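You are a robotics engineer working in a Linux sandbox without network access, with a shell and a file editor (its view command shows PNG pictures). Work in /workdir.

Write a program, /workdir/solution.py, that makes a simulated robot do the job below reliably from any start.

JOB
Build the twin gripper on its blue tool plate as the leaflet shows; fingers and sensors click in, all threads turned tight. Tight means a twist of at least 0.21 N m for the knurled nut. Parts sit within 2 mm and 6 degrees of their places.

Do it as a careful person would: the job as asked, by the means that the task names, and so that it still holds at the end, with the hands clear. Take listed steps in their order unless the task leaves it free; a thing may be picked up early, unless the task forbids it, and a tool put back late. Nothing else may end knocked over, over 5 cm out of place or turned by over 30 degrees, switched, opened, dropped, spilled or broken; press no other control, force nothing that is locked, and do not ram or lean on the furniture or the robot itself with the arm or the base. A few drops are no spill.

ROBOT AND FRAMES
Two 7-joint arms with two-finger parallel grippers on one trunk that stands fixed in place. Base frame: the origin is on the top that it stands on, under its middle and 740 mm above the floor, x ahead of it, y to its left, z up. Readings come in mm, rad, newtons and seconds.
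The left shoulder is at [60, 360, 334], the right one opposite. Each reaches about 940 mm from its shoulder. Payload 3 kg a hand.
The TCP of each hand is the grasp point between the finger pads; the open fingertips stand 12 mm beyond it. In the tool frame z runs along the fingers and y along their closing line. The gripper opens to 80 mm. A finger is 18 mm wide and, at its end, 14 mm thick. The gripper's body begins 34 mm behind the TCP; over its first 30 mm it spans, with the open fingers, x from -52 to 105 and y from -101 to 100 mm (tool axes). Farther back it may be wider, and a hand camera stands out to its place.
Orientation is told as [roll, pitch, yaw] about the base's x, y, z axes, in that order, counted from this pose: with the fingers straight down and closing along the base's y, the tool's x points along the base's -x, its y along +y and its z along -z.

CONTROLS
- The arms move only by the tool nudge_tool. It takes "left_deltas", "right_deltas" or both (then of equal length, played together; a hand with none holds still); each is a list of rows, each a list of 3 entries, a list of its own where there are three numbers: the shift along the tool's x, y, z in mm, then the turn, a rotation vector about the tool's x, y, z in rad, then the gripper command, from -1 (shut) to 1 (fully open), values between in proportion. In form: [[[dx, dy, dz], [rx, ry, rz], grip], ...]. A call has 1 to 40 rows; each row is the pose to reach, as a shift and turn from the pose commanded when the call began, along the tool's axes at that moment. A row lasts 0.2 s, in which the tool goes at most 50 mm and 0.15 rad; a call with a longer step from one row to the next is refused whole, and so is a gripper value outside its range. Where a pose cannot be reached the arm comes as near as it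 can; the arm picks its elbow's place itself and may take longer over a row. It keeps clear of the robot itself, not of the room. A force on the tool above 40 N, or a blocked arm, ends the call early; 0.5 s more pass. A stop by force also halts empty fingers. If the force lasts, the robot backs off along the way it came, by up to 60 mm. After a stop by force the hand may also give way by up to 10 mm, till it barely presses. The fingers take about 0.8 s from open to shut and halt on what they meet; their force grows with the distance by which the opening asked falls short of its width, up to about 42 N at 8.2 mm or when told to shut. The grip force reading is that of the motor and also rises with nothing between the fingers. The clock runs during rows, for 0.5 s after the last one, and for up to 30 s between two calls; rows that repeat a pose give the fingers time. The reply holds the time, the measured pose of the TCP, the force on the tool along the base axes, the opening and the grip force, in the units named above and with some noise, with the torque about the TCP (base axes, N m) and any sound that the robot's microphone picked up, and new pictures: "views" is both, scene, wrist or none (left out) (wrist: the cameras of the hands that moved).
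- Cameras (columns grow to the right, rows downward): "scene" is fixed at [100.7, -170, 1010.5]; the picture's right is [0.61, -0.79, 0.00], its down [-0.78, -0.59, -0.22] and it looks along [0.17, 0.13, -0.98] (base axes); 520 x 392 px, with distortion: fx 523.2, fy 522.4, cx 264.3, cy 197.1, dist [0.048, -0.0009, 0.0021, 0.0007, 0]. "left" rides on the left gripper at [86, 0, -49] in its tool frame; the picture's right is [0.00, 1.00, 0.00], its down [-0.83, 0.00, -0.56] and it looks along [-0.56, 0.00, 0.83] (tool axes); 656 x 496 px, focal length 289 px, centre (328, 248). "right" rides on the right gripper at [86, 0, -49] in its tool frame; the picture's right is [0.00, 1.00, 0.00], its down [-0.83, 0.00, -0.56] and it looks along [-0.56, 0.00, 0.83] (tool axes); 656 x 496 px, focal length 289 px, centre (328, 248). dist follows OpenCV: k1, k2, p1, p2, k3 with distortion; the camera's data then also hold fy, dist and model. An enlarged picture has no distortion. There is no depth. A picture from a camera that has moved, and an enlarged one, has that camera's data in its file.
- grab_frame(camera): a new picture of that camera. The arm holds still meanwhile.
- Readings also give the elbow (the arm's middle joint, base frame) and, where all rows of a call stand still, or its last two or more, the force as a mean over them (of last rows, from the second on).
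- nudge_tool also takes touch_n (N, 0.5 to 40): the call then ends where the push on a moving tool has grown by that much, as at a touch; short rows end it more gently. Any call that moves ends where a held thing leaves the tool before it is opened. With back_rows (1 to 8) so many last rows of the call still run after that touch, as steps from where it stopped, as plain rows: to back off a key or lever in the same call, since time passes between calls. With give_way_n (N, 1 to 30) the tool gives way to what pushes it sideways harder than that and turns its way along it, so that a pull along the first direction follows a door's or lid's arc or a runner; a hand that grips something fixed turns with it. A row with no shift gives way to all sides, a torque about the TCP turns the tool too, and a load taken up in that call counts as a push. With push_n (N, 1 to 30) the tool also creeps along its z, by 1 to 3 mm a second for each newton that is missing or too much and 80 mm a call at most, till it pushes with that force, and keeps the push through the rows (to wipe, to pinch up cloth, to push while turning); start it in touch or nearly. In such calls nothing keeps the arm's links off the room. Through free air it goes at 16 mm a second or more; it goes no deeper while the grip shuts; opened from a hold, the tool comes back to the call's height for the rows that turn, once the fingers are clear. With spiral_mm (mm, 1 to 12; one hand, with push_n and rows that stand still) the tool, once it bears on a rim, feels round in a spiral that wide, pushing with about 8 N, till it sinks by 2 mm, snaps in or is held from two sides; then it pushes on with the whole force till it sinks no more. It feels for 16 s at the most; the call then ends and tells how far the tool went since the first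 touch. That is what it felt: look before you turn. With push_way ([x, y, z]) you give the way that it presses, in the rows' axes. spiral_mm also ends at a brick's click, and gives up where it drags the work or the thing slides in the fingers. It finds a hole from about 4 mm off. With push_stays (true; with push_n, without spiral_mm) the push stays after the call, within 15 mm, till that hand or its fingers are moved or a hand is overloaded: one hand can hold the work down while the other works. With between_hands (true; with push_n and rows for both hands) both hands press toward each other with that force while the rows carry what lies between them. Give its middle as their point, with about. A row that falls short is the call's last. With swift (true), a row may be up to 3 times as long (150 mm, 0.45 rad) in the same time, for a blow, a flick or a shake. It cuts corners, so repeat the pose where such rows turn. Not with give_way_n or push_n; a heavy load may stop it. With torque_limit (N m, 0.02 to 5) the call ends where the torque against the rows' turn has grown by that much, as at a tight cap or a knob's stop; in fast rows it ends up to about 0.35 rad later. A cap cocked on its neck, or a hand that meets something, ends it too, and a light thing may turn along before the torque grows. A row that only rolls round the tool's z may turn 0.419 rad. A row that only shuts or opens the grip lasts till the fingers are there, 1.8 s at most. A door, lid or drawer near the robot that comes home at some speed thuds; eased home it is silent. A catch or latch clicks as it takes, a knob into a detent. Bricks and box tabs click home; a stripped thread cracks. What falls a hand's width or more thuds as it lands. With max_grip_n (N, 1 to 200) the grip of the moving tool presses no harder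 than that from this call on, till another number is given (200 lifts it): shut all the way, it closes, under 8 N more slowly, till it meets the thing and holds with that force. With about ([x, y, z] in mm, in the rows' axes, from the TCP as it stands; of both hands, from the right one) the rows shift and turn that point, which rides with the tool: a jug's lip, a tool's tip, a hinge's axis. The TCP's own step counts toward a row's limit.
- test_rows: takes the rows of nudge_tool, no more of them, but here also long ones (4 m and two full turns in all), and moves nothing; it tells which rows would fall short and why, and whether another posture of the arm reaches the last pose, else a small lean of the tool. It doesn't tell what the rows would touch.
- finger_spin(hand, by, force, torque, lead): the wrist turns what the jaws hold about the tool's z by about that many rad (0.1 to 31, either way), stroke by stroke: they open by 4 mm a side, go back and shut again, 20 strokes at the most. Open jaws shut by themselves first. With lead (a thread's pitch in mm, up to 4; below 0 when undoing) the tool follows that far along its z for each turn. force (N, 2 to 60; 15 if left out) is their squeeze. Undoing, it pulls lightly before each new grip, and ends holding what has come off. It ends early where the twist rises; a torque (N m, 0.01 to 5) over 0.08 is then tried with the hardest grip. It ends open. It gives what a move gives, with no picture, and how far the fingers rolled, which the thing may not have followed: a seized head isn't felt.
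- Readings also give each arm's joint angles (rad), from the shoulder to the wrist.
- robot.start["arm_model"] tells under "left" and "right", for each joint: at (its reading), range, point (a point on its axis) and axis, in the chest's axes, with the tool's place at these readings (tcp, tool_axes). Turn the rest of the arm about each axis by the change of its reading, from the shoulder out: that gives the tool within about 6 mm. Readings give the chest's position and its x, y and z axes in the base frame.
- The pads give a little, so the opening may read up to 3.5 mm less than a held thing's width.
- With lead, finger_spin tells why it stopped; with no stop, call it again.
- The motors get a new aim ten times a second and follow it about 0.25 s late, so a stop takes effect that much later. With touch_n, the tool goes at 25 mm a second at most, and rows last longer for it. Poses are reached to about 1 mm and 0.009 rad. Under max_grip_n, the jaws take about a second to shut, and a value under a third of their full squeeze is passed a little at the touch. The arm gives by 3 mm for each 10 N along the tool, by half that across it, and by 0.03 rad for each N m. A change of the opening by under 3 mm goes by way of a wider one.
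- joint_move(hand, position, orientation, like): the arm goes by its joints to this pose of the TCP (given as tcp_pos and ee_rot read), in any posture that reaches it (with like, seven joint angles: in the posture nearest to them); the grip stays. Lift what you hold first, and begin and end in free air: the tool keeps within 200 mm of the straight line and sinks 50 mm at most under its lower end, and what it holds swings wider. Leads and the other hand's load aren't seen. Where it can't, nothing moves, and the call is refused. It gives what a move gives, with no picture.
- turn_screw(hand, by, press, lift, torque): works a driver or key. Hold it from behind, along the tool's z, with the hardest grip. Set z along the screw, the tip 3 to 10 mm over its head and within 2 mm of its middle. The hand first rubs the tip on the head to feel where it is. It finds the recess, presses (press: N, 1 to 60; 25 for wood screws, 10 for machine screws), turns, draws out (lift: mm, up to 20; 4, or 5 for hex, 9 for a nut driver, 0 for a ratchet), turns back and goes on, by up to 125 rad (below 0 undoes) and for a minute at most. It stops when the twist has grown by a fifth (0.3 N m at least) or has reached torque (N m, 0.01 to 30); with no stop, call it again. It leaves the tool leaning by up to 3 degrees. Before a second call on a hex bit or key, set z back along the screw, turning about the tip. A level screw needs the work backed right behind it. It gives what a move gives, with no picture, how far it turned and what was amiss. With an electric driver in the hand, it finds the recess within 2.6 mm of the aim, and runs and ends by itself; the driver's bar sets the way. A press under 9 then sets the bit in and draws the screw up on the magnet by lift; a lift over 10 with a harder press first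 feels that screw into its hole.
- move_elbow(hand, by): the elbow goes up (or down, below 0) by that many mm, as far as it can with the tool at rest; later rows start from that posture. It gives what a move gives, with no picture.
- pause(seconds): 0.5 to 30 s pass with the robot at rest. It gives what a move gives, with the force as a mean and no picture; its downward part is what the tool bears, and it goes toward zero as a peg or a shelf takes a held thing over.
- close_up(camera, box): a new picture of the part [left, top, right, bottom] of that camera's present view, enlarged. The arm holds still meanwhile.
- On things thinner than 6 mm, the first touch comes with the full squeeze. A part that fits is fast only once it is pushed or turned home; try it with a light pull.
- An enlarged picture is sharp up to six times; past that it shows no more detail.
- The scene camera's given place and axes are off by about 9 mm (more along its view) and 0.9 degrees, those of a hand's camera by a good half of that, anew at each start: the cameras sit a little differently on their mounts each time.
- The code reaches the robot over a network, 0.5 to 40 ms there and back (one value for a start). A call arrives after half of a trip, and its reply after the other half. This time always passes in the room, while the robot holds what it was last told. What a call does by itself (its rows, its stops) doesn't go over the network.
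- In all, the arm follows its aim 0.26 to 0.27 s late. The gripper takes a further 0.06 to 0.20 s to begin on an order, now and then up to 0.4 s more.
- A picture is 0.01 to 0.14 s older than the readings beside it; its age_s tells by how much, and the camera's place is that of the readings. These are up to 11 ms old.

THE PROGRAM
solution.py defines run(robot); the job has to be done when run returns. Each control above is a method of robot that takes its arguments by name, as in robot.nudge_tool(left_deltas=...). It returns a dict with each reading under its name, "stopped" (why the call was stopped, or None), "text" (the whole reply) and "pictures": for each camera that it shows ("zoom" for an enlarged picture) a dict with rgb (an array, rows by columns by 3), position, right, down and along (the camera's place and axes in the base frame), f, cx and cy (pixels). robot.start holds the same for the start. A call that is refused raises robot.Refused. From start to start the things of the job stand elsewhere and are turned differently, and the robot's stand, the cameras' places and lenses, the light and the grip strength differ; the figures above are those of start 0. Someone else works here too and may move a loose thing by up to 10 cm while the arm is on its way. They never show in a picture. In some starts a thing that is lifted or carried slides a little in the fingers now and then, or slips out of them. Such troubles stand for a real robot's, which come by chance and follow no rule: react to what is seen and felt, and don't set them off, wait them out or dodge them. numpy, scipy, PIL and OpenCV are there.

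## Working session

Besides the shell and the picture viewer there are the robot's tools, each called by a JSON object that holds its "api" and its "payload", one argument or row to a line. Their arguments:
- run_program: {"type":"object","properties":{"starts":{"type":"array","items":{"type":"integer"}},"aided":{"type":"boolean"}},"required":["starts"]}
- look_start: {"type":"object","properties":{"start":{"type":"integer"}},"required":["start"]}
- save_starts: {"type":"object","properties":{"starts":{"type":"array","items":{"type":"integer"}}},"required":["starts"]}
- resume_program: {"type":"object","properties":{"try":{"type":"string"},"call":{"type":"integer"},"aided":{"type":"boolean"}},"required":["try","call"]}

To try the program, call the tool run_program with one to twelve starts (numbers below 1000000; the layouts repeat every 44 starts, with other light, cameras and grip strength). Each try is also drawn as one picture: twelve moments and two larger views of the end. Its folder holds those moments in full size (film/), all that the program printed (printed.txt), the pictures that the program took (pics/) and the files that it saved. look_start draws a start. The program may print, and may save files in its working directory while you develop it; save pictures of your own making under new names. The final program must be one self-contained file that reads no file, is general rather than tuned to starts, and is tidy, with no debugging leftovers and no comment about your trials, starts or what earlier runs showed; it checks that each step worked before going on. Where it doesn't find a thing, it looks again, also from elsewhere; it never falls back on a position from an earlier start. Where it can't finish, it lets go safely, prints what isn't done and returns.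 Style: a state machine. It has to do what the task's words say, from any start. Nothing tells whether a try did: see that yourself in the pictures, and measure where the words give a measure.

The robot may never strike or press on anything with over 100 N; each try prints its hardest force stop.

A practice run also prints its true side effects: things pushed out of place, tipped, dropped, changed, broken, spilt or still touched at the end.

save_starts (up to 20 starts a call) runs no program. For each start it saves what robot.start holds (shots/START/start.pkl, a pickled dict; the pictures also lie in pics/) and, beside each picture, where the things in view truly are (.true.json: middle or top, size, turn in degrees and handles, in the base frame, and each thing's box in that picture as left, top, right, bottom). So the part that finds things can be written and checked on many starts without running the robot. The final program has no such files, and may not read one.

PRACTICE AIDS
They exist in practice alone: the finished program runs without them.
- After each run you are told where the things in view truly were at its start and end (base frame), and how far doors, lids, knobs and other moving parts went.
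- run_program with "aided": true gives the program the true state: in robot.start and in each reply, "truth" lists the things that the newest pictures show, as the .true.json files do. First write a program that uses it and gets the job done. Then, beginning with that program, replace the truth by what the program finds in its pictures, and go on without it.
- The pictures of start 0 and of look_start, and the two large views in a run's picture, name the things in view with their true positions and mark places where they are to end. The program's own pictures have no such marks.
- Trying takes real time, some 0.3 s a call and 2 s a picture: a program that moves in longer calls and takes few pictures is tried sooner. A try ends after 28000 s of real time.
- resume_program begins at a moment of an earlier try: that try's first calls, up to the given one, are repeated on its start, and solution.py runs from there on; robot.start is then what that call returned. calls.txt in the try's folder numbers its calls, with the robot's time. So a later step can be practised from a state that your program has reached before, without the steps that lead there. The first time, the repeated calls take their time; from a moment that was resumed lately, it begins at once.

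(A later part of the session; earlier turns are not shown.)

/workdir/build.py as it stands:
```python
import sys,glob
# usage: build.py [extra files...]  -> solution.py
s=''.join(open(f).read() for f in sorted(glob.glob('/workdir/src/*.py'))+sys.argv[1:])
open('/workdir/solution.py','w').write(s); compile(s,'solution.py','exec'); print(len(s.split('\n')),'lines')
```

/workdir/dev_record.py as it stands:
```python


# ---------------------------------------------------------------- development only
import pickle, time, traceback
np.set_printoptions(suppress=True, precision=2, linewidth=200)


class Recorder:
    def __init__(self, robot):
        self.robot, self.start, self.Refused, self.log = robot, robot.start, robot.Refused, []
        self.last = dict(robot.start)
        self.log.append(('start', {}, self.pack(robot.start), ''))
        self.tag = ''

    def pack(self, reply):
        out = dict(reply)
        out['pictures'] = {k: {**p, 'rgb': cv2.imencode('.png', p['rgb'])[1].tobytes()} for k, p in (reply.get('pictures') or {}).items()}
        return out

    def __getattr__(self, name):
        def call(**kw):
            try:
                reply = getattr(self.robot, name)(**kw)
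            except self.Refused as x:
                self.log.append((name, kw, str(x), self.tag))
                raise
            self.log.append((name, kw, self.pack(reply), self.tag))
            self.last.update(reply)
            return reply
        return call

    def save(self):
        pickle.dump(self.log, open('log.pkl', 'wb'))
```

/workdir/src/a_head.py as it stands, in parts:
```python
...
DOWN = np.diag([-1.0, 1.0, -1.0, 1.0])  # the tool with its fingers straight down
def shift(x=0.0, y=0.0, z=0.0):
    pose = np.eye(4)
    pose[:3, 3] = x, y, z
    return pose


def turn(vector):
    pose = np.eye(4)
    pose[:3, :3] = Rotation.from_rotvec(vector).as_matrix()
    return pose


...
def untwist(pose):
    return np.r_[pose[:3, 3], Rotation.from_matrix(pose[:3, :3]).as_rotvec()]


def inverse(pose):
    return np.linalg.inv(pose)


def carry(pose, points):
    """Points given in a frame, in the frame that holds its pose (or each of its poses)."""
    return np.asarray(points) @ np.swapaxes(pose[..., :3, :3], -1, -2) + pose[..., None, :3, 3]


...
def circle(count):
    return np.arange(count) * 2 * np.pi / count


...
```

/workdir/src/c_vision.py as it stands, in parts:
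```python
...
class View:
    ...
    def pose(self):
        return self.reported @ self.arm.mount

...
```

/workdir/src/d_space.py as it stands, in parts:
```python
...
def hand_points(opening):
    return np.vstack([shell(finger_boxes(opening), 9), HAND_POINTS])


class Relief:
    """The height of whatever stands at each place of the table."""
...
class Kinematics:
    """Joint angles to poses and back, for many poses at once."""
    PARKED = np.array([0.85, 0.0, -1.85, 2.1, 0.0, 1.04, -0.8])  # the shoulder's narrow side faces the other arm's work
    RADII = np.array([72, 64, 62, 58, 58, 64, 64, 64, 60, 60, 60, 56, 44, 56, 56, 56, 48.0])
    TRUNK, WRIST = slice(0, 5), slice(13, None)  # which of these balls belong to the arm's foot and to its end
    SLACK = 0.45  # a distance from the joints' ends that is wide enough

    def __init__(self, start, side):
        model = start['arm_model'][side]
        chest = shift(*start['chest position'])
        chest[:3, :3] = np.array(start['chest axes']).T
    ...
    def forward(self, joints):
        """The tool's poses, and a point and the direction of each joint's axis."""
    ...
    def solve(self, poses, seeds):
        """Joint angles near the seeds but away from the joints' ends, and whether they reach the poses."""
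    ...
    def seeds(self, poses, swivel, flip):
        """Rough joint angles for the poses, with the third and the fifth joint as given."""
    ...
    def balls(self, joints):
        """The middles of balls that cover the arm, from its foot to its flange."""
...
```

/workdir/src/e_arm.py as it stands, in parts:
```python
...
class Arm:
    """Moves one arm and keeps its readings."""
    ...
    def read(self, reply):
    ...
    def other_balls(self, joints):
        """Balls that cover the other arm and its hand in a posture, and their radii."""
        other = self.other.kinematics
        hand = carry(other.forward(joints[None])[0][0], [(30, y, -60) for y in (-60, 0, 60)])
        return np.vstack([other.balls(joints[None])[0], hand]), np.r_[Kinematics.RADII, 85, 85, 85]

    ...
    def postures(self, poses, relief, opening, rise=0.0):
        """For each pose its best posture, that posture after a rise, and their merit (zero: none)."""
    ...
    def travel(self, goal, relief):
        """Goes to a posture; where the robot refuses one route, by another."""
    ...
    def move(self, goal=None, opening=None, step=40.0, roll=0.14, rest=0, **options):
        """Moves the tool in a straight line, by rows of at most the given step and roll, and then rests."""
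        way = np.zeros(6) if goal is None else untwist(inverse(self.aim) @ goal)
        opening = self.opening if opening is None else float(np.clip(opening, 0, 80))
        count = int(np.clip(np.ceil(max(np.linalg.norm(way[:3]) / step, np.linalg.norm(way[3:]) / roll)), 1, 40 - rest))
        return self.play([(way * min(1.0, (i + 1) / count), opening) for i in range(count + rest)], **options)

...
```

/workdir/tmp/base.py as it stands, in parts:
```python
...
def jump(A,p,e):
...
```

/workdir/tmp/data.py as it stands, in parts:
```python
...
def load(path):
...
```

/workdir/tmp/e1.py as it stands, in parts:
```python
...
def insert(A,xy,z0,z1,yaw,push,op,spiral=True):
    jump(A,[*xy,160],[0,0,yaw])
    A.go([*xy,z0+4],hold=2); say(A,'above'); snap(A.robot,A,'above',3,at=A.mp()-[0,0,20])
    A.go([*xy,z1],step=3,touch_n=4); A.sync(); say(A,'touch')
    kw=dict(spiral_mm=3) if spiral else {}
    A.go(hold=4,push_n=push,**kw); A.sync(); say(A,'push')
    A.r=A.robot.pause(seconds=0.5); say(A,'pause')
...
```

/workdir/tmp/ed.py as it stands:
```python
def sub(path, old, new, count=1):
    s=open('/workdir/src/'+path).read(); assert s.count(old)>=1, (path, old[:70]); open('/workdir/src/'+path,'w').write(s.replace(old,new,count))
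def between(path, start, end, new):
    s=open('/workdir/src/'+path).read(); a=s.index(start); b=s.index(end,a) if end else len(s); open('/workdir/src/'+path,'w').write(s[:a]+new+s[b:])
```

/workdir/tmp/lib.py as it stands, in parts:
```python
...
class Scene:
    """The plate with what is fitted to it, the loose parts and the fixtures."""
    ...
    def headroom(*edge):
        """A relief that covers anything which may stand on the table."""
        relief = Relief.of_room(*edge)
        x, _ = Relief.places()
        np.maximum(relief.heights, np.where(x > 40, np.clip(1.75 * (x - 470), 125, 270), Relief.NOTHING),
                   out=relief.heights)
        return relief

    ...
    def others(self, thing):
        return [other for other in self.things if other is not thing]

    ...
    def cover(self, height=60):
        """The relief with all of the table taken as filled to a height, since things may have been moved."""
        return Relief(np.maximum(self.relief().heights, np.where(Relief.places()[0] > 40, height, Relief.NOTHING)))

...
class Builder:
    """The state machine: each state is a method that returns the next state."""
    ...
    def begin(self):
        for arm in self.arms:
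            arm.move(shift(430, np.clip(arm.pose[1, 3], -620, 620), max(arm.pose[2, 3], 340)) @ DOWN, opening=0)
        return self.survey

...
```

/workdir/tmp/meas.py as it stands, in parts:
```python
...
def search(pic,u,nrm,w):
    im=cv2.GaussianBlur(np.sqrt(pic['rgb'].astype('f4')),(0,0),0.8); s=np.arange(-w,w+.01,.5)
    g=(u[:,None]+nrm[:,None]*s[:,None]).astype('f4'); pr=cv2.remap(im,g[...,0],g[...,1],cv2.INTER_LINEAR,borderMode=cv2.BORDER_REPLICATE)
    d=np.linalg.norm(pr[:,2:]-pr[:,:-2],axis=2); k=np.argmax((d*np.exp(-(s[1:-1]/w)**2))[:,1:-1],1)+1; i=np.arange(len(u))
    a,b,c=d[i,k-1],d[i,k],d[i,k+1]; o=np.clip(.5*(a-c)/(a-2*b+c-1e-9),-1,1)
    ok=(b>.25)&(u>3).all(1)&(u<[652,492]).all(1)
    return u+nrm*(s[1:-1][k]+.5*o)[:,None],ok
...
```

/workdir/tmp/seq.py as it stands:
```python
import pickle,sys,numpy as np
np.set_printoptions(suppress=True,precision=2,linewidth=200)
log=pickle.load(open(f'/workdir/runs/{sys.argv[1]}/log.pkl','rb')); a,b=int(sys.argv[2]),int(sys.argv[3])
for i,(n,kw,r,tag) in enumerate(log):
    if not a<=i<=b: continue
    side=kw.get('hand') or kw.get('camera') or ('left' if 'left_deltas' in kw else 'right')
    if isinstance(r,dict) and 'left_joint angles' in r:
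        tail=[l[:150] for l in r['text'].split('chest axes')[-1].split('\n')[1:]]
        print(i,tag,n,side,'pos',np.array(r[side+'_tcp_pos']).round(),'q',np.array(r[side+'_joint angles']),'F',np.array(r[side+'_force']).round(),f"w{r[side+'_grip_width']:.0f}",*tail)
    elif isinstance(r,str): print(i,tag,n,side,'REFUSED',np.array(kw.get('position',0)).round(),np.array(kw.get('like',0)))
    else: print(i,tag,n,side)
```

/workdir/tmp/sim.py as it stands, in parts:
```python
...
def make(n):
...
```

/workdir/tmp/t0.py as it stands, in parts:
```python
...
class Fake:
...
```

```bash
cd /workdir/tmp; python seq.py 022_start24 285 304 | cut -c1-200; echo; python seq.py 022_start1 372 392 | cut -c1-200; python - <<'E'
import pickle
log=pickle.load(open('/workdir/runs/022_start24/log.pkl','rb'))
print(log[298][2]['text'] if isinstance(log[298][2],dict) else log[298][2])
print(log[0][2]['arm_model']['right'])
E
```

```text
285 insert grab_frame left
286 insert nudge_tool left pos [336.  22.  68.] q [ 0.85  0.25  0.03  2.6  -0.03  0.29 -2.28] F [-1.  1. -0.] w14
287 insert grab_frame left
288 insert nudge_tool left pos [336.  21.  64.] q [ 0.87  0.27  0.02  2.59 -0.05  0.28 -2.26] F [0. 0. 0.] w13
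289 insert nudge_tool left pos [336.  20.  58.] q [ 0.86  0.29  0.02  2.58 -0.05  0.27 -2.25] F [-0. -1.  0.] w14 stopped in row 14 (left hand): the force on the tool changed by as much as was asked; 
290 insert nudge_tool left pos [336.  19.  68.] q [ 0.86  0.26  0.02  2.59 -0.05  0.3  -2.25] F [-0. -0.  1.] w14
291 insert grab_frame left
292 insert nudge_tool left pos [336.  21.  63.] q [ 0.84  0.27  0.04  2.6  -0.04  0.27 -2.27] F [-0.  0.  0.] w14
293 insert nudge_tool left pos [335.  22.  53.] q [ 0.84  0.3   0.04  2.59 -0.05  0.24 -2.27] F [-0.  1.  2.] w14 heard: snap stopped in row 19 (left hand): the force on the tool changed by as much as
294 release nudge_tool left pos [336.  22.  52.] q [ 0.84  0.3   0.04  2.59 -0.05  0.24 -2.27] F [ 1. -0.  0.] w21
295 release nudge_tool left pos [336.  22. 107.] q [ 0.81  0.13  0.07  2.62 -0.02  0.39 -2.28] F [ 0. -0. -0.] w21
296 check grab_frame left
297 approach joint_move right pos [ 354. -818.  320.] q [-0.13  0.   -0.87  2.1  -0.    1.04 -0.8 ] F [-0. -1. -0.] w35
298 approach nudge_tool left pos [336.  21. 107.] q [ 0.82  0.13  0.07  2.61 -0.02  0.39 -2.28] F [ 0. -1. -0.] w27
299 approach joint_move left REFUSED [ 223. -313.  124.] [ 1.33  0.69  0.    1.62 -0.    0.84 -0.76]
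300 approach joint_move left pos [ 317. -159.  119.] q [ 1.09  0.41  0.02  2.12 -0.    0.62 -1.53] F [-1. -0. -0.] w27
301 approach joint_move left REFUSED [ 223. -313.  124.] [ 1.33  0.69  0.    1.62 -0.    0.84 -0.76]
302 approach joint_move left pos [ 279. -242.  122.] q [ 1.21  0.55  0.01  1.87  0.    0.72 -1.15] F [-0.  0. -0.] w27
303 approach joint_move left REFUSED [ 223. -313.  124.] [ 1.33  0.69  0.    1.62 -0.    0.84 -0.76]
304 approach joint_move left REFUSED [ 254. -279.  123.] [ 1.27  0.62  0.    1.74  0.    0.78 -0.95]

372 press nudge_tool left pos [ 159. -106.  156.] q [ 0.51  0.13  0.82  2.5   0.01  0.53 -1.31] F [ 0.  0. -0.] w23
373 check grab_frame left
374 approach joint_move left pos [573. 263. 305.] q [ 0.7  -0.04 -0.52  2.19  0.01  1.01 -0.96] F [ 0.  0. -0.] w23
375 approach joint_move left pos [354. 817. 320.] q [ 0.02 -0.   -1.02  2.1   0.    1.04 -0.8 ] F [0. 1. 0.] w23
376 approach nudge_tool right pos [ 354. -818.  321.] q [ 0.71  0.   -1.71  2.1   0.    1.04 -0.8 ] F [-0. -0.  1.] w29
377 approach joint_move right pos [ 503. -693.  253.] q [ 0.88  0.12 -1.54  2.41 -1.3   0.3   0.32] F [-0.  0.  0.] w29
378 approach joint_move right pos [ 299. -400.  113.] q [ 1.06  0.25 -1.4   2.72 -2.54 -0.45  1.38] F [-0. -0.  0.] w29
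379 approach grab_frame right
380 grip nudge_tool right pos [ 298. -399.   87.] q [ 0.8   0.28 -1.17  2.75 -2.39 -0.38  1.2 ] F [-1. -1.  0.] w29
381 grip nudge_tool right pos [ 299. -401.   37.] q [ 0.16  0.3  -0.61  2.81 -1.99 -0.19  0.7 ] F [ 0. -0. -0.] w29
382 grip nudge_tool right pos [ 299. -401.   37.] q [ 0.15  0.3  -0.61  2.81 -1.99 -0.19  0.7 ] F [-0.  1. -1.] w16
383 grip nudge_tool right pos [ 300. -400.   47.] q [ 0.34  0.31 -0.78  2.8  -2.06 -0.25  0.81] F [0. 0. 0.] w16
384 grip nudge_tool right pos [ 298. -399.  111.] q [ 1.06  0.26 -1.42  2.73 -2.51 -0.45  1.35] F [ 1. -0. -0.] w16
385 deliver joint_move right pos [ 298. -398.  140.] q [ 1.39  0.27 -1.73  2.72 -2.6  -0.53  1.46] F [ 0. -0. -0.] w16
386 deliver joint_move right REFUSED [256. -50. 174.] [ 1.01 -0.25 -0.    2.82 -0.    0.57  0.49]
387 deliver joint_move right REFUSED [ 406. -155.  133.] [ 1.2   0.01 -0.86  2.77 -1.3   0.02  0.97]
388 deliver joint_move right pos [ 381. -259.  116.] q [ 1.27  0.13 -1.27  2.74 -1.97 -0.25  1.24] F [-0. -1. -1.] w16
389 deliver joint_move right pos [ 406. -155.  132.] q [ 1.23  0.01 -0.9   2.77 -1.29  0.01  0.96] F [ 1.  0. -1.] w16
390 deliver joint_move right pos [256. -50. 174.] q [ 0.99 -0.25  0.02  2.82  0.01  0.57  0.48] F [ 1. -0. -0.] w16
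391 insert grab_frame right
392 insert nudge_tool right pos [257. -50. 115.] q [ 0.99 -0.04  0.02  2.8   0.06  0.42  0.43] F [ 0.  0. -0.] w16
t: 640.8
left_tcp_pos: [335.6, 21.3, 107.2]
left_ee_rot: [0.003, 0.003, 3.094]
left_force: [0.2, -0.7, -0.5]
left_mean force: [0.0, 0.0, 0.11]
left_moment: [0.01, 0.01, -0.01]
left_grip_width: 27.1
left_grasp_force: 0.1
left_joint angles: [0.817, 0.133, 0.068, 2.613, -0.024, 0.391, -2.283]
left_elbow: [140.4, 266.2, 637.5]
right_tcp_pos: [354.1, -817.8, 320.3]
right_ee_rot: [-0.004, 0.002, -0.197]
right_force: [-0.2, 0.0, -0.3]
right_mean force: [0.1, -0.11, 0.08]
right_moment: [0.01, 0.01, 0.02]
right_grip_width: 34.6
right_grasp_force: 0.1
right_joint angles: [-0.133, 0.002, -0.866, 2.1, -0.002, 1.04, -0.801]
right_elbow: [103.6, -426.4, 649.2]
left joints allow a turn about the tool's z of: [1.396, -4.538]
chest position: [0.1, -0.2, 333.9]
chest axes: [[1.0, 0.0, 0.0], [0.0, 1.0, 0.0], [0.0, 0.0, 1.0]]
{'at': [-0.2892, -0.37263, -0.00925, 2.42653, -0.00384, 1.08786, -0.29653], 'range': [[-2.86234, 2.86234], [-1.72788, 1.72788], [-2.86234, 2.86234], [0.10472, 3.03687], [-2.86234, 2.86234], [-0.57596, 3.12414], [-3.64774, 2.07694]], 'point': [[60.0, -360.0, 0.0], [60.0, -360.0, 0.0], [-50.3, -327.2, 294.3], [23.1, -349.8, 324.4], [385.0, -460.5, 219.1], [385.0, -460.5, 219.1], [469.1, -486.2, 112.1]], 'axis': [[0.0, 0.0, 1.0], [0.2852, 0.9585, 0.0], [-0.349, 0.1039, 0.9314], [0.2935, 0.956, 0.0034], [0.8471, -0.2584, -0.4645], [0.2918, 0.9565, 0.0], [0.0, 0.0, -1.0]], 'slides': [False, False, False, False, False, False, False], 'tcp': [469.1, -486.2, 12.1], 'tool_axes': [[-1.0, -0.0005, 0.0], [-0.0005, 1.0, 0.0], [0.0, 0.0, -1.0]]}
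```

```bash
cd /workdir/tmp; grep -n -B3 -A3 "outside" ../runs/022_start7/log.txt | cut -c1-220 | head -60; python - <<'E'
import pickle
log=pickle.load(open('/workdir/runs/022_start7/log.pkl','rb'))
for i,(n,kw,r,tag) in enumerate(log):
    if isinstance(r,dict) and 'outside' in r['text']: print(i,n,tag,{k:v for k,v in kw.items() if 'deltas' not in k},r['stopped'],r['right_tcp_pos'],r['right_joint angles'],r['right_elbow'],r['right_force'])
E
```

```text
1-== begin call 1 t=0 real=0
2-== survey call 3 t=3 real=2
3:   !! survey: stopped (right hand): the arm was blocked (forearm on something outside); the commanded pose is now the measured one
4-== recover call 5 t=8 real=7
5-== survey call 6 t=9 real=8
6:   !! survey: stopped (right hand): the arm was blocked (forearm on something outside); the commanded pose is now the measured one
7-== recover call 9 t=13 real=13
8-== survey call 10 t=14 real=14
9-== calibrate call 32 t=40 real=50
4 joint_move survey {'hand': 'right', 'position': [353.9786716974023, -817.7252516825051, 320.3438468478993], 'orientation': [-0.0011358334525869568, -0.0009947532125835767, -0.19998958955839374], 'like': [0.85, 0.0, -1.85, 2.1, 0.0, 1.04, -0.8]} stopped (right hand): the arm was blocked (forearm on something outside); the commanded pose is now the measured one [352.8, -818.4, 319.9] [0.653, -0.04, -1.644, 2.096, -0.045, 1.047, -0.766] [96.3, -439.5, 651.4] [0.1, -0.3, 0.0]
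8 joint_move survey {'hand': 'left', 'position': [487.89365100545797, 251.87791990216073, 271.21697601816334], 'orientation': [4.044393098201482e-08, 0.5949999441375651, 0.523598829799596], 'like': [0.030566289178767088, 0.04169535291684021, 0.07111944393785617, 2.1609057559234093, 0.33434401654357376, 1.4477125708958922, 0.4977516287276963]} stopped (right hand): the arm was blocked (forearm on something outside); the commanded pose is now the measured one [353.5, -817.9, 320.2] [0.654, -0.04, -1.644, 2.094, -0.051, 1.049, -0.761] [96.3, -439.5, 651.4] [0.0, 0.3, 0.0]
```

{"api": "look_start", "payload": {
  "start": 7
}}

```text
t: 0.0
left_tcp_pos: [569.8, 94.4, 309.5]
left_ee_rot: [0.0, 0.0, 0.0]
left_force: [0.1, 0.1, 0.6]
left_moment: [-0.02, -0.03, 0.03]
left_grip_width: 79.8
left_grasp_force: 0.1
left_joint angles: [0.41, 0.101, 0.073, 2.0, -0.009, 1.04, 0.487]
left_elbow: [162.1, 309.5, 638.3]
right_tcp_pos: [442.8, -355.5, 341.4]
right_ee_rot: [-0.002, 0.0, 0.0]
right_force: [0.6, 0.5, 0.3]
right_moment: [-0.01, 0.0, 0.02]
right_grip_width: 80.1
right_grasp_force: 0.1
right_joint angles: [0.014, -0.517, 0.0, 2.56, -0.002, 1.1, 0.014]
right_elbow: [-24.7, -359.8, 650.3]
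chest position: [0.1, -0.1, 333.8]
chest axes: [[1.0, 0.0, 0.0], [0.0, 1.0, 0.0], [0.0, 0.0, 1.0]]
pictures: runs/023_start7/pics/000_scene.png, runs/023_start7/pics/000_right.png, runs/023_start7/pics/000_left.png
```

```bash
cd /workdir; ls runs/023_start7 runs/023_start7/pics; cat tmp/mont.py; python tmp/mont.py tmp/a.png 3 0 1 runs/023_start7/pics/000_scene.png runs/023_start7/pics/000_right.png runs/023_start7/pics/000_left.png
```

```text
runs/023_start7:
pics

runs/023_start7/pics:
000_left.json
000_left.png
000_right.json
000_right.png
000_scene.json
000_scene.png
import sys,cv2,numpy as np
# usage: mont.py out cols flip scale files...
out,cols,flip,sc=sys.argv[1],int(sys.argv[2]),int(sys.argv[3]),float(sys.argv[4]); fs=sys.argv[5:]
ims=[]
for f in fs:
    im=cv2.imread(f)
    if flip: im=im[::-1,::-1]
    im=cv2.resize(im,None,fx=sc,fy=sc,interpolation=cv2.INTER_AREA if sc<1 else cv2.INTER_CUBIC).copy()
    cv2.putText(im,f.split('/')[-1][:-4],(3,14),0,0.45,(0,255,255),1)
    ims.append(im)
h=max(i.shape[0] for i in ims); w=max(i.shape[1] for i in ims)
rows=-(-len(ims)//cols); M=np.zeros((rows*h,cols*w,3),np.uint8)
for k,i in enumerate(ims): M[k//cols*h:k//cols*h+i.shape[0],k%cols*w:k%cols*w+i.shape[1]]=i
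cv2.imwrite(out,M)
```

View /workdir/runs/022_start7/film.png

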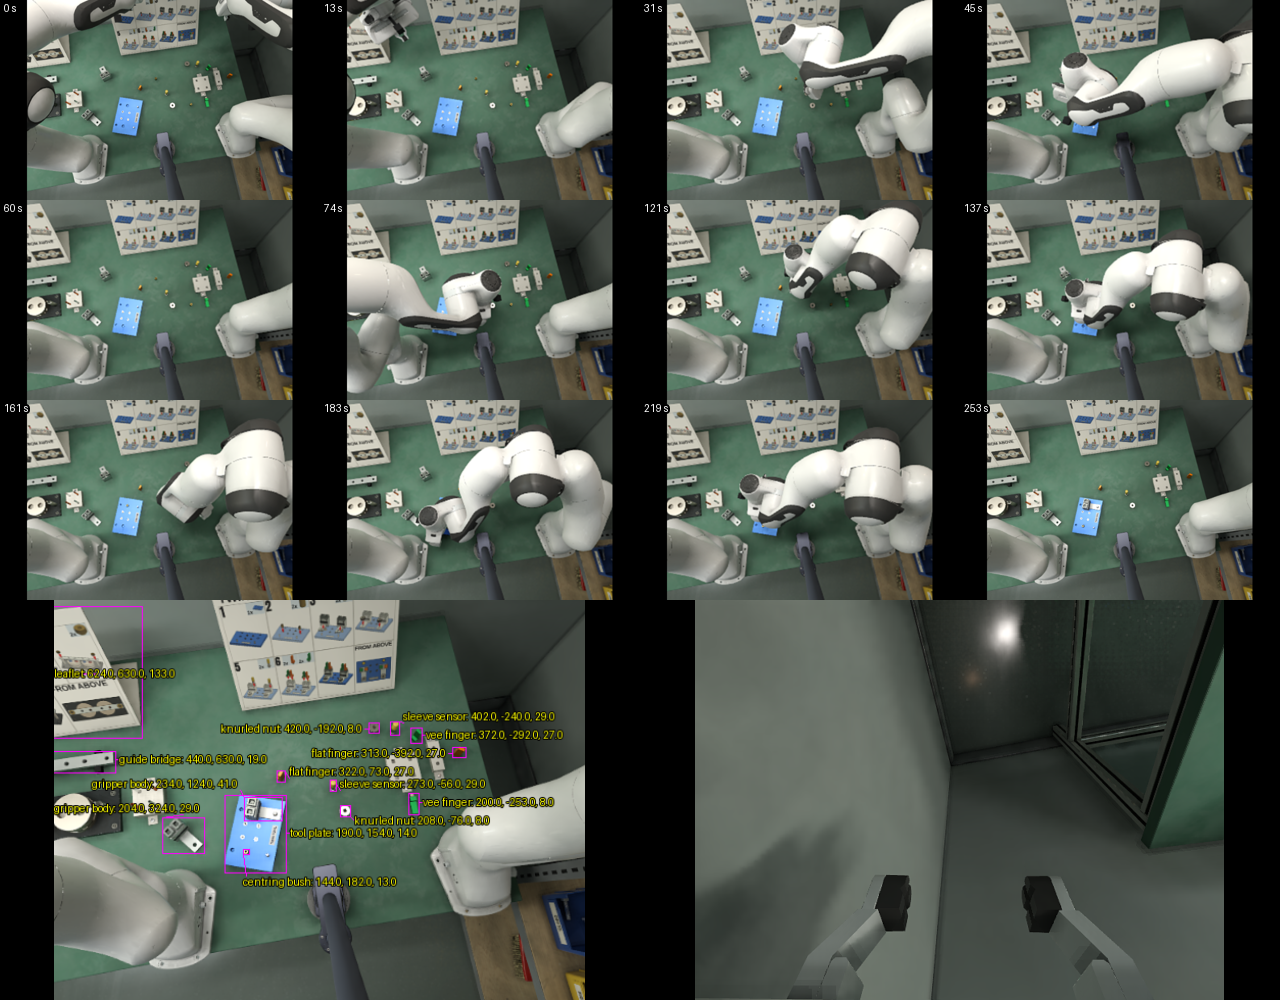

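```bash
cd /workdir
cd tmp; cat > park.py <<'E'
from sim import *
arms,S=make('/workdir/runs/022_start24/scene.pkl'); L,R=arms
rel=Scene.headroom()
for q in ([0.85,0.25,-1.6,2.0,0,1.0,-0.8],[0.7,0.22,-1.6,2.1,0,1.04,-0.8],[0.7,0.22,-1.5,2.2,0,1.04,-0.8],[0.7,0.22,-1.7,2.2,0.22,1.04,-0.8],[0.7,0.22,-1.6,2.3,0.22,0.9,-0.8]):
    q=np.array(q); K=R.kinematics; t,p,a=K.forward(q[None]); b=K.balls(q[None])[0]
    print(q,'tcp',t[0,:3,3].round(),'z',t[0,:3,2].round(2),'elbow',p[0,3].round(),'wrist',p[0,4].round(),'post',(np.hypot(np.maximum(b[:,0],0),np.maximum(b[:,1]+490,0))-K.RADII).min().round())
E
python park.py
```

```text
[ 0.85  0.25 -1.6   2.    0.    1.   -0.8 ] tcp [ 493. -749.  376.] z [-0.06 -0.28 -0.96] elbow [ 172. -358.  641.] wrist [ 439. -634.  561.] post 71.0
[ 0.7   0.22 -1.6   2.1   0.    1.04 -0.8 ] tcp [ 397. -788.  324.] z [-0.17 -0.14 -0.98] elbow [ 164. -380.  643.] wrist [ 376. -690.  526.] post 71.0
[ 0.7   0.22 -1.5   2.2   0.    1.04 -0.8 ] tcp [ 405. -734.  270.] z [-0.23 -0.07 -0.97] elbow [ 170. -375.  641.] wrist [ 394. -655.  480.] post 71.0
[ 0.7   0.22 -1.7   2.2   0.22  1.04 -0.8 ] tcp [ 352. -781.  288.] z [-0.05  0.03 -1.  ] elbow [ 158. -385.  645.] wrist [ 326. -709.  499.] post 71.0
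[ 0.7   0.22 -1.6   2.3   0.22  0.9  -0.8 ] tcp [ 376. -751.  246.] z [-0.06  0.   -1.  ] elbow [ 164. -380.  643.] wrist [ 344. -675.  455.] post 71.0
```

```bash
cd /workdir; python - <<'E'
import sys; sys.path.insert(0,'tmp')
from ed import *
sub('d_space.py',"np.array([0.85, 0.0, -1.85, 2.1, 0.0, 1.04, -0.8])","np.array([0.7, 0.22, -1.5, 2.1, 0.2, 0.95, -0.8])")
E
cat > exp24.py <<'E'

def run(robot):
    b = Builder(robot); L, R = b.arms; out = []
    b.begin(); rel = b.scene.cover(125)
    R.travel(Kinematics.PARKED, rel); print('parked', R.joints, R.pose[:3, 3])
    L.move(opening=30)
    home = shift(380, -150, 170) @ DOWN
    def go(pose):
        q = L.postures(pose, Relief(), 30)[0][0]
        robot_reply = L.jump(q); return robot_reply
    go(home)
    first = True
    for bearing in (0.15, 0.6, 1.05):
        for z in (40, 125):
            for yaw in circle(8):
                rs = np.linspace(290, 100, 39)
                poses = [shift(60 + r * np.cos(bearing), -360 + r * np.sin(bearing), z) @ turn(yaw * Z) @ DOWN for r in rs]
                rows = []
                for p in poses:
                    w = untwist(inverse(L.aim) @ p); rows.append([w[:3].tolist(), w[3:].tolist(), -0.25])
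                try: r = robot.test_rows(left_deltas=rows); txt = r['text']
                except robot.Refused as x: txt = 'REFUSED ' + str(x)
                if first: print(txt[:600]); first = False
                out.append(('rows', bearing, z, yaw, rs, txt))
    K = L.kinematics
    for bearing, z in ((0.15, 125), (0.6, 125), (1.05, 150)):
        for yaw in circle(8):
            for r in np.arange(110, 300, 6):
                p = shift(60 + r * np.cos(bearing), -360 + r * np.sin(bearing), z) @ turn(yaw * Z) @ DOWN
                q, ok = K.solve(p[None], K.seeds(p[None], 0, 0))
                if not ok[0]: break
                try:
                    L.read(robot.joint_move(hand='left', position=p[:3, 3].tolist(), orientation=[0, 0, float(yaw)], like=q[0].tolist()))
                except robot.Refused as x:
                    last = str(x); continue
                out.append(('joint', bearing, z, yaw, r, q[0], L.joints, L.stopped, last)); break
            L.aim = L.pose
            L.move(shift(60 * np.cos(bearing), 60 * np.sin(bearing), 20) @ L.aim)
    pickle.dump((out, {k: v for k, v in robot.start.items() if k != 'pictures'}, R.joints), open('out.pkl', 'wb'))
E
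python build.py dev_record.py exp24.py
```

```text
2202 lines
```

{"api": "run_program", "payload": {
  "starts": [0],
  "aided": true
}}

```text
start 0: the program ran to its end; ended at 104 s after 347 calls; force stops 0; side effects: none; picture: runs/024_start0/film.png
truly, at the start (base frame, mm): tool plate middle [330.0, -79.0, 14.0], turned -84.0 degrees; centring bush middle [449.0, -141.0, 10.0], turned -103.0 degrees; gripper body middle [140.0, 127.0, 29.0], turned 112.0 degrees; centring bush middle [481.0, 68.0, 10.0], turned -164.0 degrees; gripper body middle [379.0, 146.0, 29.0], turned 93.0 degrees; knurled nut middle [113.0, -68.0, 8.0], turned -145.0 degrees; vee finger middle [297.0, -308.0, 27.0], turned -135.0 degrees; flat finger middle [475.0, -211.0, 27.0], turned 79.0 degrees; sleeve sensor middle [199.0, -53.0, 29.0], turned 160.0 degrees; knurled nut middle [259.0, 119.0, 8.0], turned -48.0 degrees; vee finger middle [287.0, -414.0, 27.0], turned -153.0 degrees; flat finger middle [124.0, -11.0, 27.0], turned 6.0 degrees; sleeve sensor middle [196.0, -305.0, 29.0], turned 109.0 degrees; leaflet middle [612.0, -107.0, 133.0], turned -90.0 degrees; copper sleeve middle [337.0, 385.0, 39.0], turned 90.0 degrees; aluminium sleeve middle [293.0, 385.0, 39.0], turned 90.0 degrees
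truly, at the end (base frame, mm): tool plate middle [330.0, -79.0, 14.0], turned -84.0 degrees; centring bush middle [449.0, -141.0, 10.0], turned -103.0 degrees; gripper body middle [140.0, 127.0, 29.0], turned 112.0 degrees; centring bush middle [481.0, 68.0, 10.0], turned -164.0 degrees; gripper body middle [379.0, 146.0, 29.0], turned 93.0 degrees; vee finger middle [297.0, -308.0, 27.0], turned -135.0 degrees; flat finger middle [475.0, -211.0, 27.0], turned 79.0 degrees; knurled nut middle [259.0, 119.0, 8.0], turned -48.0 degrees; vee finger middle [287.0, -414.0, 27.0], turned -153.0 degrees; sleeve sensor middle [196.0, -305.0, 29.0], turned 109.0 degrees; leaflet middle [612.0, -107.0, 133.0], turned -90.0 degrees
parked [ 0.68  0.19 -1.47  2.1   0.17  0.95 -0.77] [ 467.9 -749.3  317.6]
left hand would fall short: row 17, 18, 19, 20, 21, 22, 23, 24, 25, 26, 27, 28, 29, 30, 31, 32, 33, 34, 35, 36, 37, 38, 39 (row 17: the arm would meet the robot's body; short by 4.0 mm and 0.0 rad; no clear posture reaches the last pose from here)
```

```bash
cd /workdir/tmp; cat > marg.py <<'E'
from sim import *
import re
out,start,RJ=pickle.load(open('/workdir/runs/024_start0/out.pkl','rb'))
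f=Fake(); f.start=start; L,R=[Arm(f,x) for x in('left','right')]; L.other,R.other=R,L
K=L.kinematics; others=L.other_balls(RJ)
def gaps(q):
    t=K.forward(q[None])[0]; b=K.balls(q[None])[0]
    h=carry(t,hand_points(30))[0]
    gh=np.linalg.norm(h[:,None]-others[0],axis=2)-others[1]; gb=np.linalg.norm(b[:,None]-others[0],axis=2)-others[1]-K.RADII[:,None]
    i,j=np.unravel_index(gh.argmin(),gh.shape); k,l=np.unravel_index(gb.argmin(),gb.shape)
    return f'hand {gh.min():5.0f} pt{hand_points(30)[i].round()} ball{j} z{h[i,2]:.0f}| arm {gb.min():4.0f} b{k}-b{l}'
for o in out:
    if o[0]=='rows':
        _,be,z,yaw,rs,txt=o; m=re.search(r'\(row (\d+): ([^;]*);',txt)
        if not m: print(be,z,round(yaw*57.3),txt[:100]); continue
        r=rs[int(m[1])-2] if int(m[1])>1 else 999
        p=shift(60+r*np.cos(be),-360+r*np.sin(be),z)@turn(yaw*Z)@DOWN; q,ok=K.solve(p[None],K.seeds(p[None],0,0))
        if r<999: print('rows',be,z,round(yaw*57.3),'r',r,m[2][-12:],gaps(q[0]))
    else:
        _,be,z,yaw,r,q,J,st,last=o; print('joint',be,z,round(yaw*57.3),'r',r,gaps(J),abs(J-q).max().round(2),st or '',last[:25])
E
python marg.py
```

```text
rows 0.15 40 0 r 215.0 robot's body hand    38 pt[112. -14. -71.] ball1 z111| arm   36 b13-b2
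rows 0.15 40 45 r 180.0 robot's body hand    34 pt[112.  14. -71.] ball1 z111| arm   -6 b13-b2
rows 0.15 40 225 r 150.0 robot's body hand    27 pt[ -44.  -44. -160.] ball2 z200| arm   -1 b13-b2
rows 0.15 40 270 r 205.0 robot's body hand    35 pt[ -21. -104.  -73.] ball1 z113| arm   30 b13-b2
rows 0.15 40 315 r 180.0 robot's body hand    31 pt[  21. -104.  -73.] ball1 z113| arm   14 b13-b2
rows 0.15 125 0 r 185.0 he other arm hand    10 pt[112. -14. -82.] ball2 z207| arm   19 b13-b5
rows 0.15 125 45 r 195.0 he other arm hand    49 pt[112.  14. -82.] ball2 z207| arm   10 b13-b5
rows 0.15 125 225 r 140.0 he other arm hand    22 pt[ -44.  -44. -108.] ball2 z233| arm  -14 b13-b4
rows 0.15 125 270 r 170.0 he other arm hand     2 pt[ -21. -104.  -73.] ball2 z198| arm   11 b13-b4
rows 0.15 125 315 r 165.0 he other arm hand    20 pt[  21. -104.  -73.] ball2 z198| arm    7 b13-b4
rows 0.6 40 0 r 185.0 robot's body hand    35 pt[112. -14. -71.] ball1 z111| arm   64 b13-b4
rows 0.6 40 45 r 215.0 robot's body hand    38 pt[112.  14. -71.] ball1 z111| arm   63 b13-b2
rows 0.6 40 225 r 160.0 robot's body hand    41 pt[-53. -18. -70.] ball1 z110| arm   47 b13-b4
rows 0.6 40 270 r 185.0 robot's body hand    33 pt[ -21. -104.  -73.] ball1 z113| arm   64 b13-b4
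rows 0.6 40 315 r 205.0 robot's body hand    35 pt[  21. -104.  -73.] ball1 z113| arm   78 b13-b4
rows 0.6 125 0 r 140.0 he other arm hand     3 pt[112. -14. -82.] ball2 z207| arm    6 b13-b4
rows 0.6 125 45 r 175.0 he other arm hand     1 pt[112.  14. -82.] ball2 z207| arm   13 b13-b4
rows 0.6 125 90 r 290.0 robot's body hand   131 pt[  44.   90. -108.] ball2 z233| arm  140 b13-b4
rows 0.6 125 225 r 125.0 he other arm hand     8 pt[-53. -18. -82.] ball2 z207| arm   -6 b13-b4
rows 0.6 125 270 r 145.0 he other arm hand     1 pt[ -21. -104.  -73.] ball2 z198| arm   10 b13-b4
rows 0.6 125 315 r 170.0 he other arm hand     2 pt[  21. -104.  -73.] ball2 z198| arm   29 b13-b4
rows 1.05 40 0 r 195.0 robot's body hand    36 pt[  21. -104.  -73.] ball1 z113| arm   79 b15-b4
rows 1.05 40 45 r 210.0 robot's body hand    35 pt[112. -14. -71.] ball1 z111| arm   80 b13-b4
rows 1.05 40 225 r 160.0 robot's body hand    40 pt[-53.  18. -70.] ball1 z110| arm   49 b15-b4
rows 1.05 40 270 r 155.0 robot's body hand    34 pt[ -44.  -44. -160.] ball2 z200| arm   45 b15-b4
rows 1.05 40 315 r 205.0 robot's body hand    35 pt[ -21. -104.  -73.] ball1 z113| arm   87 b15-b4
rows 1.05 125 0 r 155.0 he other arm hand     2 pt[  21. -104.  -73.] ball2 z198| arm   32 b15-b5
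rows 1.05 125 45 r 170.0 he other arm hand    -2 pt[112. -14. -82.] ball2 z207| arm   37 b13-b4
rows 1.05 125 225 r 130.0 he other arm hand    12 pt[-53.  18. -82.] ball2 z207| arm    9 b15-b5
rows 1.05 125 270 r 130.0 he other arm hand    14 pt[-53. -18. -82.] ball2 z207| arm    9 b15-b5
rows 1.05 125 315 r 165.0 he other arm hand    -2 pt[ -21. -104.  -73.] ball2 z198| arm   41 b15-b5
joint 0.15 125 0 r 188 hand    13 pt[112. -14. -82.] ball2 z207| arm   20 b13-b5 0.01  it found no way there; no
joint 0.15 125 45 r 212 hand    65 pt[112.  14. -82.] ball2 z206| arm   22 b13-b5 0.01  it found no way there; no
joint 0.15 125 90 r 188 hand    21 pt[ 21. 104. -86.] ball2 z210| arm   25 b13-b5 0.01  it found no way there; no
joint 0.15 125 135 r 194 hand    30 pt[ -44.   90. -160.] ball3 z286| arm   21 b13-b5 0.04  it found no way there; no
joint 0.15 125 180 r 188 hand    49 pt[ -44.   90. -160.] ball3 z285| arm   22 b13-b5 0.04  it found no way there; no
joint 0.15 125 225 r 188 hand    67 pt[ -44.  -44. -160.] ball3 z284| arm   22 b13-b5 0.03  it found no way there; no
joint 0.15 125 270 r 194 hand    27 pt[ -21. -104.  -86.] ball2 z210| arm   24 b13-b5 0.02  it found no way there; no
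joint 0.15 125 315 r 194 hand    45 pt[  21. -104.  -86.] ball2 z210| arm   22 b13-b5 0.02  it found no way there; no
joint 0.6 125 0 r 164 hand    20 pt[112. -14. -82.] ball2 z206| arm   24 b13-b4 0.01  it found no way there; no
joint 0.6 125 45 r 188 hand    14 pt[112.  14. -82.] ball2 z207| arm   25 b13-b4 0.0  it found no way there; no
joint 0.6 125 90 r 158 hand     5 pt[  44.   90. -108.] ball2 z233| arm   26 b13-b4 0.05  it found no way there; no
joint 0.6 125 135 r 170 hand     2 pt[-21. 104. -86.] ball2 z210| arm   29 b13-b4 0.01  it found no way there; no
joint 0.6 125 180 r 158 hand    27 pt[ -44.   90. -160.] ball3 z285| arm   22 b13-b4 0.04  it found no way there; no
joint 0.6 125 225 r 158 hand    41 pt[-53. -18. -82.] ball2 z207| arm   22 b13-b4 0.04  it found no way there; no
joint 0.6 125 270 r 164 hand    16 pt[ -21. -104.  -86.] ball2 z210| arm   24 b13-b4 0.01  it found no way there; no
joint 0.6 125 315 r 170 hand     2 pt[  21. -104.  -86.] ball2 z209| arm   29 b13-b4 0.0  it found no way there; no
joint 1.05 150 0 r 152 hand    -2 pt[  21. -104.  -48.] ball2 z199| arm   20 b15-b5 0.01  it found no way there; no
joint 1.05 150 45 r 164 hand    -8 pt[112. -14. -49.] ball2 z200| arm   34 b15-b5 0.01  it found no way there; no
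joint 1.05 150 90 r 152 hand    -8 pt[  44.   90. -160.] ball4 z309| arm   21 b15-b5 0.09  it found no way there; no
joint 1.05 150 135 r 170 hand     2 pt[ 21. 104. -60.] ball2 z209| arm   38 b15-b5 0.05  it found no way there; no
joint 1.05 150 180 r 158 hand     5 pt[-21. 104. -60.] ball2 z209| arm   27 b15-b5 0.01  it found no way there; no
joint 1.05 150 225 r 134 hand    16 pt[-53.  18. -57.] ball2 z206| arm    4 b15-b5 0.02  it found no way there; no
joint 1.05 150 270 r 134 hand    16 pt[ -44.  -44. -160.] ball4 z311| arm    5 b15-b5 0.02  it found no way there; no
joint 1.05 150 315 r 170 hand     3 pt[ -21. -104.  -60.] ball2 z209| arm   39 b15-b5 0.02  it found no way there; no
```

```bash
cd /workdir; cat > exp25.py <<'E'

def run(robot):
    b = Builder(robot); L, R = b.arms; out = []
    b.begin(); rel = b.scene.cover(125)
    R.travel(Kinematics.PARKED, rel)
    L.move(opening=30); R.move(opening=30)
    def test(arm, poses, tag):
        rows = []
        for p in poses:
            w = untwist(inverse(arm.aim) @ p); rows.append([w[:3].tolist(), w[3:].tolist(), -0.25])
        try: txt = robot.test_rows(**{arm.side + '_deltas': rows})['text']
        except robot.Refused as x: txt = 'REFUSED ' + str(x)
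        out.append((tag, arm.side, poses, txt, arm.joints))
    def go(arm, pose):
        q, _, m = arm.postures(pose, Relief(), 30)
        if m[0] > 0:
            try: arm.travel(q[0], rel); return True
            except Trouble: pass
        return False
    # mast
    for yaw in circle(6):
        if not go(L, shift(300, -60, 200) @ turn(yaw * Z) @ DOWN): continue
        for bearing in (-1.1, -0.6, 0, 0.5):
            for z in (15, 50, 110, 170):
                test(L, [shift(r * np.cos(bearing), r * np.sin(bearing), z) @ turn(yaw * Z) @ DOWN for r in np.linspace(250, 60, 39)], 'mast')
    # the other arm's foot, by leaning fingers and at several heights
    go(L, shift(350, -150, 200) @ DOWN)
    for bearing in (0.3, 0.9, 1.4):
        for yaw in (0, -0.8, -1.57):
            for z in (15, 60, 80, 95, 110):
                test(L, [shift(60 + r * np.cos(bearing), -360 + r * np.sin(bearing), z) @ turn(yaw * Z) @ DOWN for r in np.linspace(250, 98, 39)], 'foot')
            axis = np.array([-np.sin(bearing), np.cos(bearing), 0])
            test(L, [shift(60 + r * np.cos(bearing), -360 + r * np.sin(bearing), 40) @ turn(0.7 * axis) @ turn(yaw * Z) @ DOWN for r in np.linspace(220, 68, 39)], 'foot')
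    # own foot
    L.travel(Kinematics.PARKED, rel)
    for bearing in (0.2, 0.9):
        for yaw in circle(6):
            for lean in (0, 0.4):
                axis = np.array([-np.sin(bearing), np.cos(bearing), 0])
                at = lambda r, z: shift(60 + r * np.cos(bearing), -360 + r * np.sin(bearing), z) @ turn(lean * axis) @ turn(yaw * Z) @ DOWN
                if go(R, at(250, 150)):
                    test(R, [at(r, 40) for r in np.linspace(250, 98, 39)], 'own')
    pickle.dump((out, {k: v for k, v in robot.start.items() if k != 'pictures'}), open('out.pkl', 'wb'))
E
python build.py dev_record.py exp25.py
```

```text
2206 lines
```

{"api": "run_program", "payload": {
  "starts": [0]
}}

```text
start 0: the program ran to its end; ended at 84 s after 182 calls; force stops 0; side effects: none; picture: runs/025_start0/film.png
truly, at the start (base frame, mm): tool plate middle [330.0, -79.0, 14.0], turned -84.0 degrees; centring bush middle [449.0, -141.0, 10.0], turned -103.0 degrees; gripper body middle [140.0, 127.0, 29.0], turned 112.0 degrees; centring bush middle [481.0, 68.0, 10.0], turned -164.0 degrees; gripper body middle [379.0, 146.0, 29.0], turned 93.0 degrees; knurled nut middle [113.0, -68.0, 8.0], turned -145.0 degrees; vee finger middle [297.0, -308.0, 27.0], turned -135.0 degrees; flat finger middle [475.0, -211.0, 27.0], turned 79.0 degrees; sleeve sensor middle [199.0, -53.0, 29.0], turned 160.0 degrees; knurled nut middle [259.0, 119.0, 8.0], turned -48.0 degrees; vee finger middle [287.0, -414.0, 27.0], turned -153.0 degrees; flat finger middle [124.0, -11.0, 27.0], turned 6.0 degrees; sleeve sensor middle [196.0, -305.0, 29.0], turned 109.0 degrees; leaflet middle [612.0, -107.0, 133.0], turned -90.0 degrees; copper sleeve middle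 [337.0, 385.0, 39.0], turned 90.0 degrees; aluminium sleeve middle [293.0, 385.0, 39.0], turned 90.0 degrees
truly, at the end (base frame, mm): tool plate middle [330.0, -79.0, 14.0], turned -84.0 degrees; centring bush middle [449.0, -141.0, 10.0], turned -103.0 degrees; gripper body middle [140.0, 127.0, 29.0], turned 112.0 degrees; centring bush middle [481.0, 68.0, 10.0], turned -164.0 degrees; gripper body middle [379.0, 146.0, 29.0], turned 93.0 degrees; vee finger middle [297.0, -308.0, 27.0], turned -135.0 degrees; flat finger middle [475.0, -211.0, 27.0], turned 79.0 degrees; knurled nut middle [259.0, 119.0, 8.0], turned -48.0 degrees; vee finger middle [287.0, -414.0, 27.0], turned -153.0 degrees; sleeve sensor middle [196.0, -305.0, 29.0], turned 109.0 degrees; leaflet middle [623.0, 630.0, 133.0], turned -90.0 degrees; leaflet middle [612.0, -107.0, 133.0], turned -90.0 degrees; aluminium sleeve middle [337.0, 425.0, 39.0], turned 90.0 degrees
```

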